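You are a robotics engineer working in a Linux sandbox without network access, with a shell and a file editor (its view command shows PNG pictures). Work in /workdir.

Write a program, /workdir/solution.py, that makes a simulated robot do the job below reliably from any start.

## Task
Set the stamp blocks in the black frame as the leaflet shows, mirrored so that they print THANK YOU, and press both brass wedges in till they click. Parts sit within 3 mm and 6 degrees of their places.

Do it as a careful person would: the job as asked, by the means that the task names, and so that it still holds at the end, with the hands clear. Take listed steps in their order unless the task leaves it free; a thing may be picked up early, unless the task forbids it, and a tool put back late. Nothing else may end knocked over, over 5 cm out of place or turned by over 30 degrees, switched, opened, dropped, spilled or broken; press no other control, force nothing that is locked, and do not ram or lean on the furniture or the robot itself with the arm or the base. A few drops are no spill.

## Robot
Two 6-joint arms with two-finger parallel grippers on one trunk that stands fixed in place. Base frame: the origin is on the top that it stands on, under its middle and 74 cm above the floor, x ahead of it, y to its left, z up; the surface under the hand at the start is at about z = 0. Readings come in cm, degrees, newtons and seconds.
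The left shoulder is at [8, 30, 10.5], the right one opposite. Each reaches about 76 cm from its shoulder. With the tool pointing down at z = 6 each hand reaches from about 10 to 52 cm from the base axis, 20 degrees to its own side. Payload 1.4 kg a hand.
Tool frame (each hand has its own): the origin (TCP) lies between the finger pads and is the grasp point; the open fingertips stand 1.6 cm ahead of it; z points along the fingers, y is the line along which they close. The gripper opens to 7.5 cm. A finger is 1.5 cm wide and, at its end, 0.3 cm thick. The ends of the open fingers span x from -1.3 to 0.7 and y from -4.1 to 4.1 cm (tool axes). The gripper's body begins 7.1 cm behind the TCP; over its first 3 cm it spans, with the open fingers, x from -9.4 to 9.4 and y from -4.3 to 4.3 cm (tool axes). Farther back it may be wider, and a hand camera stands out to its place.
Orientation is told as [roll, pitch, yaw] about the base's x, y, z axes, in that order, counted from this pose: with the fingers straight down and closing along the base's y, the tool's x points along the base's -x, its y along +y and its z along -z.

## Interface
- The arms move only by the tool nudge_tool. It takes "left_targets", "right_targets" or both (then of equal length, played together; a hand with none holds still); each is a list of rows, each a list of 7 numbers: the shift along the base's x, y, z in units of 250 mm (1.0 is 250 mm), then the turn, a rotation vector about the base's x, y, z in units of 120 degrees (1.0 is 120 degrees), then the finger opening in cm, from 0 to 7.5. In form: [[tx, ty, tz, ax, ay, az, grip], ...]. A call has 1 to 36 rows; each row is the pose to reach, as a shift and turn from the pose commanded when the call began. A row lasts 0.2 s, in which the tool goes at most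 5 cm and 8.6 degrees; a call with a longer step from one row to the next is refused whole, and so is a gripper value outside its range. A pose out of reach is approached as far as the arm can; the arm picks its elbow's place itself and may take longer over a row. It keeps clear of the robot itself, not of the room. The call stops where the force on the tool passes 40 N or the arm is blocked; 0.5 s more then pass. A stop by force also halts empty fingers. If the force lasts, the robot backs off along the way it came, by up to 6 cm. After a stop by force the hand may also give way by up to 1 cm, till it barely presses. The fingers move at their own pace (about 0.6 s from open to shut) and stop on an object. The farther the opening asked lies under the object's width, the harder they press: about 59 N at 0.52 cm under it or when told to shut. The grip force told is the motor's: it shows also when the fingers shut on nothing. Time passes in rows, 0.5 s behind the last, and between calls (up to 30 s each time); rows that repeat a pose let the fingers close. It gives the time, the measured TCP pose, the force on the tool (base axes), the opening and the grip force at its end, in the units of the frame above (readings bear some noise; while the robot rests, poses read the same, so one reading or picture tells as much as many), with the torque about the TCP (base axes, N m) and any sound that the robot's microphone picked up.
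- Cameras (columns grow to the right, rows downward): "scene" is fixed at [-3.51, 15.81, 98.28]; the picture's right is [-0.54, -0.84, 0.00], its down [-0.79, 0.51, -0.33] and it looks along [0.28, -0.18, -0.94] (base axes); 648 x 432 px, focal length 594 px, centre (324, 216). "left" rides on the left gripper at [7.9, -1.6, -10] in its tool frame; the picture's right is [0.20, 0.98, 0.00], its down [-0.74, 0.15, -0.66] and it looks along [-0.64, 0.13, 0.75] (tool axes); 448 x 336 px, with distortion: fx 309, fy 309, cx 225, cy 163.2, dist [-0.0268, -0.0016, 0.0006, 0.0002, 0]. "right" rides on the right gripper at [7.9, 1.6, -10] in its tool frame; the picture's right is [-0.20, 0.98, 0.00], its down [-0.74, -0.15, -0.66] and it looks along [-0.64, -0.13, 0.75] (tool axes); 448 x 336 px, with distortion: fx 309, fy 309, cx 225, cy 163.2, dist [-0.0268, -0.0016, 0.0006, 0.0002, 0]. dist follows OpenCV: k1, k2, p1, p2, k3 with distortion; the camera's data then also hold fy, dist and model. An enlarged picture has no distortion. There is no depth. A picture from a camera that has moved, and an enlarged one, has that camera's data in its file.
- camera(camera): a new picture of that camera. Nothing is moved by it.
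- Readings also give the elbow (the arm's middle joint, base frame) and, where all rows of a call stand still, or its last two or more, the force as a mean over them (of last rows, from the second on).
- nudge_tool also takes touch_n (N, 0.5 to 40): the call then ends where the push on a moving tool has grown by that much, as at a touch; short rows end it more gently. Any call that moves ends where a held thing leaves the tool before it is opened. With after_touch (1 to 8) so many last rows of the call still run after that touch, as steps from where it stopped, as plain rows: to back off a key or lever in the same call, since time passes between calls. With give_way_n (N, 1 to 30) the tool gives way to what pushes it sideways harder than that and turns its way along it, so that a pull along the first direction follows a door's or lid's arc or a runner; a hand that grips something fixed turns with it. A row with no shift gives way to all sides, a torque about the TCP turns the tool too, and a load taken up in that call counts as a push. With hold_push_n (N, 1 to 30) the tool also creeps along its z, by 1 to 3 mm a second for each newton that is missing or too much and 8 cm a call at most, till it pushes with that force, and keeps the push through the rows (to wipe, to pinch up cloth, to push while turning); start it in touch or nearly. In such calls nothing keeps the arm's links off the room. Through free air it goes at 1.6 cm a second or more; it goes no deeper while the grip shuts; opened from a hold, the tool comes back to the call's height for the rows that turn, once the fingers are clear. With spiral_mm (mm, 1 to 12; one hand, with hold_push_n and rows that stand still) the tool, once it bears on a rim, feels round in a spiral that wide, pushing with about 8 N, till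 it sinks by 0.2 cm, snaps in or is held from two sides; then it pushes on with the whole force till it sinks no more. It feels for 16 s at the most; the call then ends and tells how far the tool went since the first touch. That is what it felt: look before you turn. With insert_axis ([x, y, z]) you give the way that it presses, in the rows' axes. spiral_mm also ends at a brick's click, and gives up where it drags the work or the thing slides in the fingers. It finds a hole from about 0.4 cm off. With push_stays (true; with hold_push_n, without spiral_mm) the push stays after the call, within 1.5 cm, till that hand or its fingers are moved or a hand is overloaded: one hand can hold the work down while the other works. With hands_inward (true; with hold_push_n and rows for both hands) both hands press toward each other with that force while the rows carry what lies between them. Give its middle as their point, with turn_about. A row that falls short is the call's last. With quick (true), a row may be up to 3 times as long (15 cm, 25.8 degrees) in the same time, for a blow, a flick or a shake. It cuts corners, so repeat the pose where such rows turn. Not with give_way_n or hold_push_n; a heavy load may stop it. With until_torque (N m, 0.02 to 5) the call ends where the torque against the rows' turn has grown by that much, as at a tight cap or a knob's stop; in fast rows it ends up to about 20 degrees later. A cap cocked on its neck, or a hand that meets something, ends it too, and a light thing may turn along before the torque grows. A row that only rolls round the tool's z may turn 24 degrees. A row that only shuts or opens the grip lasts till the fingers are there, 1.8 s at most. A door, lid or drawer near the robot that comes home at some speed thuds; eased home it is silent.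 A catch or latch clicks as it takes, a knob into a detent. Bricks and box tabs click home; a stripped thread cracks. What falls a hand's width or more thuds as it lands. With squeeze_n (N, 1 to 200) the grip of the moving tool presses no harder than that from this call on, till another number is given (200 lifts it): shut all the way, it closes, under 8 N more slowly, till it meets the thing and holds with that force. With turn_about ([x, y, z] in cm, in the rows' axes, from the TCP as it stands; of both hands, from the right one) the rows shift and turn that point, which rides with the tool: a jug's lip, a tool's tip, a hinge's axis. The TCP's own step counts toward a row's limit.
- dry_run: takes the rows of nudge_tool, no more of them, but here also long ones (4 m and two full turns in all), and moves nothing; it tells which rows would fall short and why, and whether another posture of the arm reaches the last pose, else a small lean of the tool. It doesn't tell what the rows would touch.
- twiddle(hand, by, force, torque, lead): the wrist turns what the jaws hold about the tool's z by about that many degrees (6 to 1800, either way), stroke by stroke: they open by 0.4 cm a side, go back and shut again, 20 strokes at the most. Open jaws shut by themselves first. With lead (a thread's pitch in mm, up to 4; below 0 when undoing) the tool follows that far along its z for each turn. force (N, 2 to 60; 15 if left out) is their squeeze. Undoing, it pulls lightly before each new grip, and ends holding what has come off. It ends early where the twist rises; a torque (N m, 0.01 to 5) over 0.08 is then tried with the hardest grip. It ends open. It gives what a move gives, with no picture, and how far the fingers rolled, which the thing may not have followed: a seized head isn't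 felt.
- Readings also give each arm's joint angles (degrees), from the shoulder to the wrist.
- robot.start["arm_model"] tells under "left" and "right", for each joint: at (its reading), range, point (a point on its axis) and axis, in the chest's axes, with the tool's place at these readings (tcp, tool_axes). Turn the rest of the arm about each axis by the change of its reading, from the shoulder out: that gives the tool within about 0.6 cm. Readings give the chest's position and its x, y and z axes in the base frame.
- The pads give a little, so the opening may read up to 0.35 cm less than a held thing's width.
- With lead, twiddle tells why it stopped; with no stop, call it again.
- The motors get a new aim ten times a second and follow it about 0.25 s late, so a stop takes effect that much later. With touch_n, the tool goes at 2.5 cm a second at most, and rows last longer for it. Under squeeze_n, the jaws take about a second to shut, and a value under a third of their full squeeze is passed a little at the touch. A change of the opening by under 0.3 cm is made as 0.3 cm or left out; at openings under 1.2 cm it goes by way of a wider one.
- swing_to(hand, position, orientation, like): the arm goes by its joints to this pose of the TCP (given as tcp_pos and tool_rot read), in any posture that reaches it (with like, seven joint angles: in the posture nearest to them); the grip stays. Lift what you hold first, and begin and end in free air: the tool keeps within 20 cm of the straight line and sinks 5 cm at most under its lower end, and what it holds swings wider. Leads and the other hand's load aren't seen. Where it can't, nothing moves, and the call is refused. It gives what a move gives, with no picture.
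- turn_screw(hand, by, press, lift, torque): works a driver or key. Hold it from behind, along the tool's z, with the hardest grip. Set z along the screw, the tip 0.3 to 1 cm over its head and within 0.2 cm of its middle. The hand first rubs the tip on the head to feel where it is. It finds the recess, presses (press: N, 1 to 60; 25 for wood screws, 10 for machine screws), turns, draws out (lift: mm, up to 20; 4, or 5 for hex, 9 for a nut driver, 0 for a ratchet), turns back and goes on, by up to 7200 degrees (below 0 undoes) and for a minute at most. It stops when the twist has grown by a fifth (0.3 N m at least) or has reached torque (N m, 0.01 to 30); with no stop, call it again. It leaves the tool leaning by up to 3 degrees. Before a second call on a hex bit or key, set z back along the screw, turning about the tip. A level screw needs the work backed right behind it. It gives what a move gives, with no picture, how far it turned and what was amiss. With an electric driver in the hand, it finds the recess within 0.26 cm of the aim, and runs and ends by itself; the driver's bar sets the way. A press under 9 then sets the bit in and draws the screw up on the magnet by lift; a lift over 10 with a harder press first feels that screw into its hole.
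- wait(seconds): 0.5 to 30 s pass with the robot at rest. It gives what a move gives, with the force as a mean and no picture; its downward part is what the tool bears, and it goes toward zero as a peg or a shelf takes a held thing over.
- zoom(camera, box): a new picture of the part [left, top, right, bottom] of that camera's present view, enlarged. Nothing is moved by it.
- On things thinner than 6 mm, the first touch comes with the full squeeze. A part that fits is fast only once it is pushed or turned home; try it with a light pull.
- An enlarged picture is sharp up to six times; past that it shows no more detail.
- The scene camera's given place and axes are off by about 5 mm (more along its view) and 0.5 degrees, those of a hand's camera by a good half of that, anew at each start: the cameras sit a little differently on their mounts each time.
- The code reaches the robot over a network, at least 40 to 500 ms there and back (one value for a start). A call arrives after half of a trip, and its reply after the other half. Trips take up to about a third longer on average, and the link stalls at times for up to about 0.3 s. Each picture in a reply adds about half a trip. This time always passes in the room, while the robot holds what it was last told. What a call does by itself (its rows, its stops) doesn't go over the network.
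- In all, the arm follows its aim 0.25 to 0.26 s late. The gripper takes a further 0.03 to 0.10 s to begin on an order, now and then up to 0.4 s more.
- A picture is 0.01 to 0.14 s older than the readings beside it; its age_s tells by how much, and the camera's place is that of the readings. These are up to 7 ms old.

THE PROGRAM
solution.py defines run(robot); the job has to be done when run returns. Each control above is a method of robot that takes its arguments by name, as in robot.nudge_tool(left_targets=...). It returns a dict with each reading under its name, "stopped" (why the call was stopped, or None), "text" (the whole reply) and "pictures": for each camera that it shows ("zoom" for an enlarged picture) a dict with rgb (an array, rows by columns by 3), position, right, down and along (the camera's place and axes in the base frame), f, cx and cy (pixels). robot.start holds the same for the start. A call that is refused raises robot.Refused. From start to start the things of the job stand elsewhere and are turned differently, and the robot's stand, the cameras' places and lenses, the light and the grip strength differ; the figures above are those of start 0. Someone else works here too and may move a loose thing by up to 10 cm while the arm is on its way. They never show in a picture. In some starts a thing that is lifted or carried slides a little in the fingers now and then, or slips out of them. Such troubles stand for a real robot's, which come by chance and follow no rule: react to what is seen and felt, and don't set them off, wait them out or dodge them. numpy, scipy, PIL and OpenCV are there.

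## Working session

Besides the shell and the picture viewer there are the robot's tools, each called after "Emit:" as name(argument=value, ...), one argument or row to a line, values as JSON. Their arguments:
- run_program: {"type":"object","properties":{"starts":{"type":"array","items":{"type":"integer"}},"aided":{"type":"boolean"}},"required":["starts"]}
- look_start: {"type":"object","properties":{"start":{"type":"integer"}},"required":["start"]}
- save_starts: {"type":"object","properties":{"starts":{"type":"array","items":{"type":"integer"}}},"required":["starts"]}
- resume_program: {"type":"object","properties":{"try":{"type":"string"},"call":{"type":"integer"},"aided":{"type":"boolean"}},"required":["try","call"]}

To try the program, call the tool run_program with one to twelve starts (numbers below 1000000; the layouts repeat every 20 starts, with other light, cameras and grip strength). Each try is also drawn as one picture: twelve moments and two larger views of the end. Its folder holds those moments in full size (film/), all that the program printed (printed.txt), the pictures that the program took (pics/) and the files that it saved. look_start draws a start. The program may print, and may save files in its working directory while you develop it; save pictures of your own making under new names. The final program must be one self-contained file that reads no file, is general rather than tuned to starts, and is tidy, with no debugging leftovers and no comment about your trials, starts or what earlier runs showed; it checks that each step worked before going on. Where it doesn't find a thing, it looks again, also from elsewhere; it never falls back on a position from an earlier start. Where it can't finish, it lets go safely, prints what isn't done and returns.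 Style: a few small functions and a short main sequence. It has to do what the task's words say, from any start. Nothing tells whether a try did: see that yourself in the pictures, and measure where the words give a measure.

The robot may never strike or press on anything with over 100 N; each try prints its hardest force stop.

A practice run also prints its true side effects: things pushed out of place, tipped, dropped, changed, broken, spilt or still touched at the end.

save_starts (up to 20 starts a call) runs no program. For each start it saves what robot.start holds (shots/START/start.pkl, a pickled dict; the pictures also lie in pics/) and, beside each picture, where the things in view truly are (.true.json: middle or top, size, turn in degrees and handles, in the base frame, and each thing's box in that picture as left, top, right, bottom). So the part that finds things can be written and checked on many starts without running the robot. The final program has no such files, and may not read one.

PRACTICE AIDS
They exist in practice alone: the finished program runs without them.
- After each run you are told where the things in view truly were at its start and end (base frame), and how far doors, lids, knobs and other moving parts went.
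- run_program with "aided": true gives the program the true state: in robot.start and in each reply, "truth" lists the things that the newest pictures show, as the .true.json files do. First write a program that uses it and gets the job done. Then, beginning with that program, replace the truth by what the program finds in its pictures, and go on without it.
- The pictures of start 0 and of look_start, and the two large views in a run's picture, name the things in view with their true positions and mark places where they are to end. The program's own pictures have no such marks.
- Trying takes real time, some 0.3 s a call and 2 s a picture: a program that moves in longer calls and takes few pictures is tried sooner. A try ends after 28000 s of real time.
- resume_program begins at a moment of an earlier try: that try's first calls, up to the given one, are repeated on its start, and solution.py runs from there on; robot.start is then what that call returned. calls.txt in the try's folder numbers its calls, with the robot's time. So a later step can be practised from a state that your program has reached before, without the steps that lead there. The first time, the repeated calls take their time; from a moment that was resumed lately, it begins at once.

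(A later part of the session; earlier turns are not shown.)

```bash
cd /workdir; ls dev dev/src; wc -l dev/src/*.py
```

```text
dev:
__pycache__
a1.py
a2.py
a3.py
a4.py
a5.py
a6.py
a7.py
build.py
cal.pkl
checks.pkl
dbg.py
dry.pkl
dry2.pkl
dry3.pkl
dryfit.pkl
ds.py
finds.pkl
finds_out.pkl
gly.pkl
grid0.py
kin0.py
l2.pkl
loads.pkl
mar.pkl
mont.py
or.pkl
plot.py
rec.pkl
sol.py
sp.pkl
src
src_v1
src_v2
src_v3
t_chk.py
t_chk2.py
t_col.py
t_dim.py
t_dry.py
t_dry2.py
t_dry3.py
t_dry4.py
t_dry5.py
t_dry6.py
t_dry7.py
t_dry8.py
t_dry9.py
t_find.py
t_find2.py
t_fit.py
t_fr.py
t_fric.py
t_fric2.py
t_gl.py
t_gly.py
t_ins.py
t_k.py
t_leaf.py
t_load.py
t_load2.py
t_load3.py
t_lock.py
t_mar.py
t_mar2.py
t_mar3.py
t_or.py
t_or2.py
t_or3.py
t_plan.py
t_plan2.py
t_plan3.py
t_rec.py
t_rec2.py
t_sp.py
t_touch.py
t_wd.py
t_wd2.py
up.pkl
x_dbg.py
x_dry.py
x_fric.py
x_geo.py
x_probe.py
x_sink.py
x_stiff.py
x_survey.py

dev/src:
a_head.py
b_kin.py
c_view.py
d_parts.py
e_room.py
f_arm.py
g_scan.py
h_plan.py
i_work.py
j_main.py
   64 dev/src/a_head.py
  122 dev/src/b_kin.py
  171 dev/src/c_view.py
  338 dev/src/d_parts.py
  111 dev/src/e_room.py
  239 dev/src/f_arm.py
  104 dev/src/g_scan.py
  128 dev/src/h_plan.py
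  205 dev/src/i_work.py
   39 dev/src/j_main.py
 1521 total
```

```bash
cd /workdir; cat dev/src/a_head.py dev/src/b_kin.py dev/src/c_view.py
```

```text
"""Sets the stamp blocks and the two wedges in the frame, in the leaflet's order.

The grid on the craft mat tells where a hand's camera truly is, and so calibrates the arms as they
work. Parts are measured by fitting boxes to their edges. A planner finds the grips, with stops on
the mat where a part has to be stood up, turned round or passed to the other hand.
Lengths are in cm, angles in degrees; poses are 4 x 4 matrices, often stacked.
"""
import cv2
import numpy as np
from scipy import ndimage
from scipy.spatial.transform import Rotation

X, Y, Z = np.eye(3)
norm = np.linalg.norm
inv = np.linalg.inv


class Trouble(Exception):
    """A step did not work out."""


# ---------------------------------------------------------------- poses

def pose(place=(0, 0, 0), axes=np.eye(3)):
    place = np.asarray(place, float)
    out = np.zeros(np.broadcast_shapes(place.shape[:-1], axes.shape[:-2]) + (4, 4))
    out[..., :3, :3], out[..., :3, 3], out[..., 3, 3] = axes, place, 1
    return out


def turn(axis, degrees=1.0):
    vectors = np.radians(np.asarray(degrees, float))[..., None] * axis
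    return pose(axes=Rotation.from_rotvec(vectors.reshape(-1, 3)).as_matrix().reshape(vectors.shape + (3,)))


def stepped(frames, step):
    """The poses shifted by step[:3] and turned about their own origin by the vector step[3:]."""
    return pose(frames[..., :3, 3] + step[..., :3], (turn(step[..., 3:]) @ frames)[..., :3, :3])


def between(first, second):
    """The step that leads from the first pose to the second."""
    axes = second[..., :3, :3] @ np.swapaxes(first[..., :3, :3], -1, -2)
    vectors = Rotation.from_matrix(axes.reshape(-1, 3, 3)).as_rotvec(degrees=True)
    return np.concatenate([second[..., :3, 3] - first[..., :3, 3], vectors.reshape(axes.shape[:-1])], -1)


def apart(first, second):
    """How far two poses are apart; ten degrees count as a centimetre."""
    return norm(between(first, second) / np.repeat([1, 10], 3), axis=-1)


def carried(frames, points):
    return points @ np.swapaxes(frames[..., :3, :3], -1, -2) + frames[..., None, :3, 3]


def unit(vectors):
    return vectors / np.maximum(norm(vectors, axis=-1, keepdims=True), 1e-9)


def lattice(*values):
    return np.stack(np.meshgrid(*values, indexing='ij'), -1).reshape(-1, len(values))


# ---------------------------------------------------------------- the arms' build

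DOWN = turn(Y, 180)
SHOULDER = np.array([2.0, 0, 10.5])
UPPER_ARM, FOREARM, FOREARM_BEND, WRIST = 26.4, 25.22, 13.76, 7.4
TCP = np.array([4.39, 0, 16.63])
LOWEST = np.array([-140, -88, 22, -88, -88, -118])
HIGHEST = np.array([140, 118, 175, 88, 88, 118])


def forward(joints):
    """Tool pose and the poses of the six joints, seen from the arm's foot."""
    swing, shoulder, elbow, wrist, roll, spin = np.moveaxis(joints, -1, 0)
    links = [turn(Z, swing)]
    for offset, axis, angle in ((SHOULDER, Y, shoulder), (UPPER_ARM * Z, Y, elbow - FOREARM_BEND),
                                (FOREARM * Z, Y, wrist + FOREARM_BEND - 180), (-WRIST * Z, X, roll), (0 * Z, Z, spin)):
        links.append(links[-1] @ pose(offset) @ turn(axis, angle))
    return links[-1] @ DOWN @ pose(TCP), np.stack(links, -3)


def backward(tool):
    """Joint angles for tool poses seen from the arm's foot; not a number where it is too far."""
    centre = tool[..., :3, 3] - tool[..., :3, :3] @ TCP
    swing = np.degrees(np.arctan2(centre[..., 1], centre[..., 0]))
    axes = turn(Z, -swing) @ tool @ DOWN
    pitch = np.arctan2(axes[..., 0, 2], axes[..., 2, 2])
    out = norm(centre[..., :2], axis=-1) + WRIST * np.sin(pitch) - SHOULDER[0]
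    up = centre[..., 2] + WRIST * np.cos(pitch) - SHOULDER[2]
    cosine = (out ** 2 + up ** 2 - UPPER_ARM ** 2 - FOREARM ** 2) / (2 * UPPER_ARM * FOREARM)
    bend = np.arccos(np.where(np.abs(cosine) < 1, cosine, np.nan))
    shoulder = np.arctan2(out, up) - np.arctan2(FOREARM * np.sin(bend), UPPER_ARM + FOREARM * np.cos(bend))
    shoulder, elbow = np.degrees(shoulder), np.degrees(bend) + FOREARM_BEND
    roll = np.degrees(np.arcsin(np.clip(-axes[..., 1, 2], -1, 1)))
    spin = np.degrees(np.arctan2(axes[..., 1, 0], axes[..., 1, 1]))
    return np.stack([swing, shoulder, elbow, np.degrees(pitch) + 180 - shoulder - elbow, roll, spin], -1)


def joint_room(joints):
    """Degrees left to the nearest end of a joint's range."""
    return np.nan_to_num(np.minimum(joints - LOWEST, HIGHEST - joints).min(-1), nan=-90)


def torques(joints, point, force):
    """What a force at a point of the tool does to each joint, in N cm."""
    tool, links = forward(joints)
    axes = (links[..., :3, :3] @ np.array([Z, Y, Y, Y, X, Z])[..., None])[..., 0]
    return (np.cross(axes, carried(tool, point[None]) - links[..., :3, 3]) * force[..., None, :]).sum(-1)


class Calibration:
    """A Kalman filter for what parts an arm's readings from the truth.

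    Its state has six numbers each for: the foot's pose, the camera's mount, and per joint the
    offset, the sag under the hand's weight, the play taken up by that weight, the play taken up
    by the last move, and a rest that is forgotten as the joint moves on.
    """
    MEAN = np.array([[0, 0, -.3, 0, -.8, 0], [0] * 6, [0] * 6, [0, .012, .006, .03, .035, 0],
                     [0, 0, 0, .05, .07, .04], [-.1, -.02, 0, 0, -.04, -.03], [0] * 6])
    SPREAD = np.array([[1.5, 1.5, .4, .5, .5, 1], [.25] * 6, [.8, .5, .6, 2.5, 2.5, 3.5], [0, .008, .008, .01, .012, 0],
                       [0, 0, 0, .06, .06, .1], [.05, .04, .04, .04, .05, .08], [.07, .05, .07, .1, .1, .15]])

    def __init__(self, foot, mount):
        self.foot, self.mount = foot, mount
        self.state = self.MEAN.copy()
        self.covariance = np.diag(self.SPREAD.ravel() ** 2)
        self.joints, self.heading = np.zeros(6), np.zeros(6)

    def heading_for(self, joints):
        return np.clip(self.heading + (joints - self.joints) / .4, -1, 1)

    def moved(self, joints):
        keep = np.ones((7, 6))
        keep[6] = np.exp(-np.abs(joints - self.joints) / 25 - norm(joints - self.joints) / 100)
        self.state *= keep
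        self.covariance = self.covariance * np.outer(keep, keep) + np.diag(((1 - keep ** 2) * self.SPREAD ** 2).ravel())
        self.joints, self.heading = joints, self.heading_for(joints)

    def errors(self, joints, state):
        lever = torques(joints, np.array([-3.8, 0, -11]), -Z)
        terms = np.stack(np.broadcast_arrays(1.0, lever, np.tanh(lever / .2), self.heading_for(joints), 1.0), -2)
        return (state[..., 2:, :] * terms).sum(-2)

    def tool(self, joints, state=None):
        """Where the tool truly is at these joint readings."""
        state = self.state if state is None else state
        return stepped(self.foot, state[..., 0, :]) @ forward(joints + self.errors(joints, state))[0]

    def camera(self, joints, state=None):
        state = self.state if state is None else state
        return self.tool(joints, state) @ stepped(self.mount, state[..., 1, :])

    def joints_for(self, tool, rough=False):
        """The joint readings at which the tool truly has these poses."""
        joints = backward(inv(stepped(self.foot, self.state[0])) @ tool)
        near = joints - self.state[2]
        return near if rough else joints - self.errors(np.nan_to_num(near), self.state)

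    def slopes(self, state):
        camera = self.camera(self.joints, state)
        nudged = self.camera(self.joints, state + 1e-4 * np.eye(42).reshape(42, 7, 6))
        return camera, between(camera, nudged).T / 1e-4

    def doubt(self):
        """Covariance of the camera's pose."""
        slopes = self.slopes(self.state)[1]
        return slopes @ self.covariance @ slopes.T

    def learn(self, seen, noise):
        """Takes in a measured camera pose, unless it is too far from the expected one."""
        state = self.state
        for _ in range(3):
            camera, slopes = self.slopes(state)
            surprise = between(camera, seen) + slopes @ (state - self.state).ravel()
            weights = inv(slopes @ self.covariance @ slopes.T + noise)
            gain = self.covariance @ slopes.T @ weights
            state = self.state + (gain @ surprise).reshape(7, 6)
        if surprise @ weights @ surprise > 80:
            return False
        self.state, self.covariance = state, self.covariance - gain @ slopes @ self.covariance
        return True


# ---------------------------------------------------------------- pictures

MAT = np.array([24, 12, .6])
GRID = np.array([22, 10])


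class View:
    """A picture, with its camera's pose and lens, and what in it is hidden by the fingers."""

    def __init__(self, picture):
        self.rgb = picture['rgb']
        self.focal, self.centre = picture['f'], np.array([picture['cx'], picture['cy']])
        axes = np.stack([picture[name] for name in ('right', 'down', 'along')], 1)
        self.pose = pose(picture['position'], Rotation.from_matrix(axes).as_matrix())
        self.size = np.array(self.rgb.shape[1::-1])
        self.free = np.ones(self.rgb.shape[:2], np.uint8)
        self.shade = np.log(self.rgb.astype(np.float32) + 10)
        self.tones = self.shade @ np.float32([[.4, .7, .7], [.4, 0, -.7], [.2, -.7, 0]])
        self.grey = cv2.GaussianBlur(self.tones[..., 0], (0, 0), 1)
        self.warmth = cv2.GaussianBlur(self.shade[..., 0] - self.shade[..., 2], (0, 0), 1.2)
        self.on_mat = cv2.erode((self.warmth < -.22).astype(np.float32), np.ones((5, 5)))

    @property
    def eye(self):
        return self.pose[:3, 3]

    def pixels(self, points):
        local = (points - self.eye) @ self.pose[:3, :3]
        return local[..., :2] / np.maximum(local[..., 2:], .1) * self.focal + self.centre

    def rays(self, pixels):
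        return np.concatenate([(pixels - self.centre) / self.focal, np.ones(pixels.shape[:-1] + (1,))], -1)

    def ground(self, pixels, height):
        rays = self.rays(pixels) @ self.pose[:3, :3].T
        return self.eye + rays * (height - self.eye[2]) / np.minimum(rays[..., 2:], -1e-3)

    def shows(self, points):
        return sample(self.free, self.pixels(points)) > 0

    def colours(self):
        """Masks of the mat's blue, of wood and brass, and of what has no colour."""
        mat, warm = self.warmth < -.22, self.warmth > .29
        return [mask & (self.free > 0) for mask in (mat, warm, ~mat & ~warm)]


def sample(image, pixels):
    """The image's values at these pixels; zero outside."""
    flat = np.clip(pixels, -9, 9999).reshape(-1, 2).astype(np.float32)
    padded = np.concatenate([flat, np.zeros((-len(flat) % 512 + 512, 2), np.float32)]).reshape(-1, 512, 2)
    values = cv2.remap(image, padded, None, cv2.INTER_LINEAR)
    return values.reshape((-1,) + image.shape[2:])[:len(flat)].reshape(pixels.shape[:-1] + image.shape[2:])


def find_pattern(votes, pattern, middle, reach, turns):
    """The level pose near middle at which a pattern of (x, y, half x, half y, weight) gathers most votes."""
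    step, best = .25, (-np.inf, None)
    xs, ys = (np.arange(-side, side + .01, step) for side in reach)
    for angle in turns:
        frame = middle @ turn(Z, angle)
        points = carried(frame, lattice(xs, ys, [0]))
        above = votes(points).reshape(len(xs), len(ys)).astype(np.float32)
        score = sum(weight * ndimage.shift(cv2.boxFilter(above, -1, (int(2 * hy / step) | 1, int(2 * hx / step) | 1),
                                                         normalize=False, borderType=cv2.BORDER_CONSTANT),
                                           (-x / step, -y / step), order=0) for x, y, hx, hy, weight in pattern)
        if score.max() > best[0]:
            best = score.max(), pose(points[score.argmax()], frame[:3, :3])
    return best[1]


def find_mat(view):
    """The pose of the mat's upper face, with x along its long side, to the robot's right."""
    blue, warm, _ = view.colours()
    image = blue.astype(np.float32) - warm
    pattern = [(0, 0, *MAT[:2], 2), (0, 0, *MAT[:2] + 2, -1)]
    found = pose([28, 0, MAT[2]]) @ turn(Z, -90)
    for reach, turns in (((50, 32), np.arange(-40, 41, 4)), ((30, 18), np.arange(-3, 3.1, .5))):
        found = find_pattern(lambda points: sample(image, view.pixels(points)), pattern, found, reach, turns)
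    return found


def grid_marks(view):
    """Rays to points on the mat's light lines, the planes through those lines, and their strength."""
    grey, inside = view.shade[..., :2].mean(-1), view.on_mat * view.free > 0
    gx, gy, gxx, gxy, gyy = (ndimage.gaussian_filter(grey, 1.1, order=order, truncate=5)
                             for order in ((0, 1), (1, 0), (0, 2), (1, 1), (2, 0)))
    ridge = np.maximum(-gxx - gyy, 0) * inside
    angle = np.arctan2(*(cv2.GaussianBlur(term * ridge, (0, 0), 1.5) for term in (-2 * gxy, gyy - gxx))) / 2
    nx, ny = np.cos(angle), np.sin(angle)
    strength = -(gxx * nx * nx + 2 * gxy * nx * ny + gyy * ny * ny)
    offset = (gx * nx + gy * ny) / np.maximum(strength, 1e-6)
    on = inside & (strength > .006) & (np.abs(offset) < .55) & (np.abs(gxx + gyy + strength) < .3 * strength)
    rays = view.rays(np.argwhere(on)[:, ::-1] + np.c_[nx[on], ny[on]] * offset[on][:, None])
    return rays, unit(np.cross(rays, np.c_[-ny[on], nx[on], 0 * nx[on]])), strength[on]


def square_up(camera, planes, weights):
    """Turns the camera till the lines run along the mat's axes; tells which axis each line crosses."""
    start = camera
    for scale in (.15, .1, .06, .05, .05, .05):
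        normals = planes @ camera[:3, :3].T
        runs = np.abs(normals[:, :2]).argmin(1)
        errors, slopes = (normals * np.eye(3)[runs]).sum(1), np.cross(normals, np.eye(3)[runs])
        trust, hold = weights / (1 + (errors / scale) ** 2) ** 2, .01 * weights.sum()
        step = np.linalg.solve(slopes.T * trust @ slopes + hold * np.eye(3),
                               -slopes.T @ (trust * errors) - hold * np.radians(between(start, camera)[3:]))
        camera = stepped(camera, np.r_[0, 0, 0, np.degrees(step)])
    return camera, np.eye(3)[1 - runs], np.abs(errors) < .15


def fit_grid(camera, rays, across, weights):
    """Moves the camera till the marks lie on whole centimetres, from a good patch outward."""
    flat = rays @ camera[:3, :3].T
    flat = flat / -flat[:, 2:]
    apart = norm(flat - flat[::len(flat) // 40, None], axis=2) * camera[2, 3]
    apart = apart[((apart < 3) * weights @ across[:, :2]).min(1).argmax()]
    heights = camera[2, 3] + np.arange(-3, 3, .1)
    waves = np.exp(2j * np.pi * heights[:, None] * (flat * across).sum(1) - (apart / 3) ** 2) * weights @ across[:, :2]
    best = np.abs(waves).sum(1).argmax()
    shift = (.5 - np.angle(waves[best]) / 2 / np.pi - camera[:2, 3]) % 1 - .5
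    camera = pose([*camera[:2, 3] + shift, heights[best]], camera[:3, :3])
    for scale, reach in zip((.25, .15, .15, .15, .15, .15, .15, .12, .1, .07, .05, .04, .04),
                            (3, 3, 4, 5.5, 7, 9, 12, 16, 25, 99, 99, 99, 99)):
        ways = rays @ camera[:3, :3].T
        depths = camera[2, 3] / -ways[:, 2]
        marks = camera[:3, 3] + ways * depths[:, None]
        errors = ((marks * across).sum(1) + .5) % 1 - .5
        pulls = across - Z * (ways * across).sum(1, keepdims=True) / ways[:, 2:]
        slopes = np.c_[pulls, np.radians(np.cross(marks - camera[:3, 3], pulls))]
        trust = weights * (apart < reach) / (depths * norm(pulls, axis=1) * (1 + (errors / scale) ** 2)) ** 2
        firmness = slopes.T * trust @ slopes + 5e-6 * (trust.sum() + 1e-9) * np.eye(6)
        camera = stepped(camera, -np.linalg.solve(firmness, slopes.T @ (trust * errors)))
    good = np.abs(errors) < .06
    return camera, marks, good, inv(firmness) * trust.sum() * .0025 ** 2


def locate_camera(view, mat, doubt):
    """The camera's pose and its covariance by the mat's grid, or None where that isn't clear."""
    expected = inv(mat) @ view.pose
    rays, planes, strength = grid_marks(view)
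    steep = (unit(rays) @ view.pose[2, :3]).clip(None, 0) ** 2 * view.focal / expected[2, 3] > 6
    if steep.sum() < 300:
        return None
    rays, strength = rays[steep], strength[steep]
    camera, across, straight = square_up(expected, planes[steep], strength.clip(0, .04))
    if straight.sum() < 250:
        return None
    rays, across, strength = rays[straight], across[straight], strength[straight]
    camera, marks, good, spread = fit_grid(camera, rays, across, strength.clip(0, .04))
    if good.mean() < .7:
        return None

    # Which line is which follows from the bold fifth lines, the mat's rim and the expected pose.
    marks, across = marks[good], across[good]
    boldness = np.log(strength[good] * norm(marks - camera[:3, 3], axis=1))
    blue, warm = ((view.rays(np.argwhere(mask[::5, ::5])[:, ::-1] * 5.0) @ camera[:3, :3].T) for mask in view.colours()[:2])
    blue, warm = (camera[:2, 3] + (ways[:, :2] * camera[2, 3] / -ways[:, 2:])[ways[:, 2] < -.4] for ways in (blue, warm))
    shifts = lattice(np.arange(-5, 6), np.arange(-5, 6))[:, None]
    bold = np.round(((marks[:, :2] + shifts + GRID) * across[:, :2]).sum(-1)) % 5 == 0
    strays = ((np.abs(blue + shifts) > MAT[:2] + .2).any(-1).sum(1) + (np.abs(warm + shifts) < MAT[:2] - .2).all(-1).sum(1) / 3
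              + (np.abs(marks[:, :2] + shifts) > GRID + .2).any(-1).sum(1) / 3)
    cameras = mat @ pose(shifts[:, 0] @ np.eye(3)[:2]) @ camera
    off = between(view.pose, cameras)[:, :2]
    score = (150 * (bold * (boldness - boldness.mean())).mean(1) - strays / 8
             - 5 * np.log(1 + (off @ inv(doubt[:2, :2] + .02 * np.eye(2)) * off).sum(1) / 8))
    if np.diff(np.sort(score)[-2:])[0] < 4:
        return None
    axes = np.kron(np.eye(2), mat[:3, :3])
    return cameras[score.argmax()], axes @ spread @ axes.T + np.diag([.015] * 3 + [.05] * 3) ** 2
```

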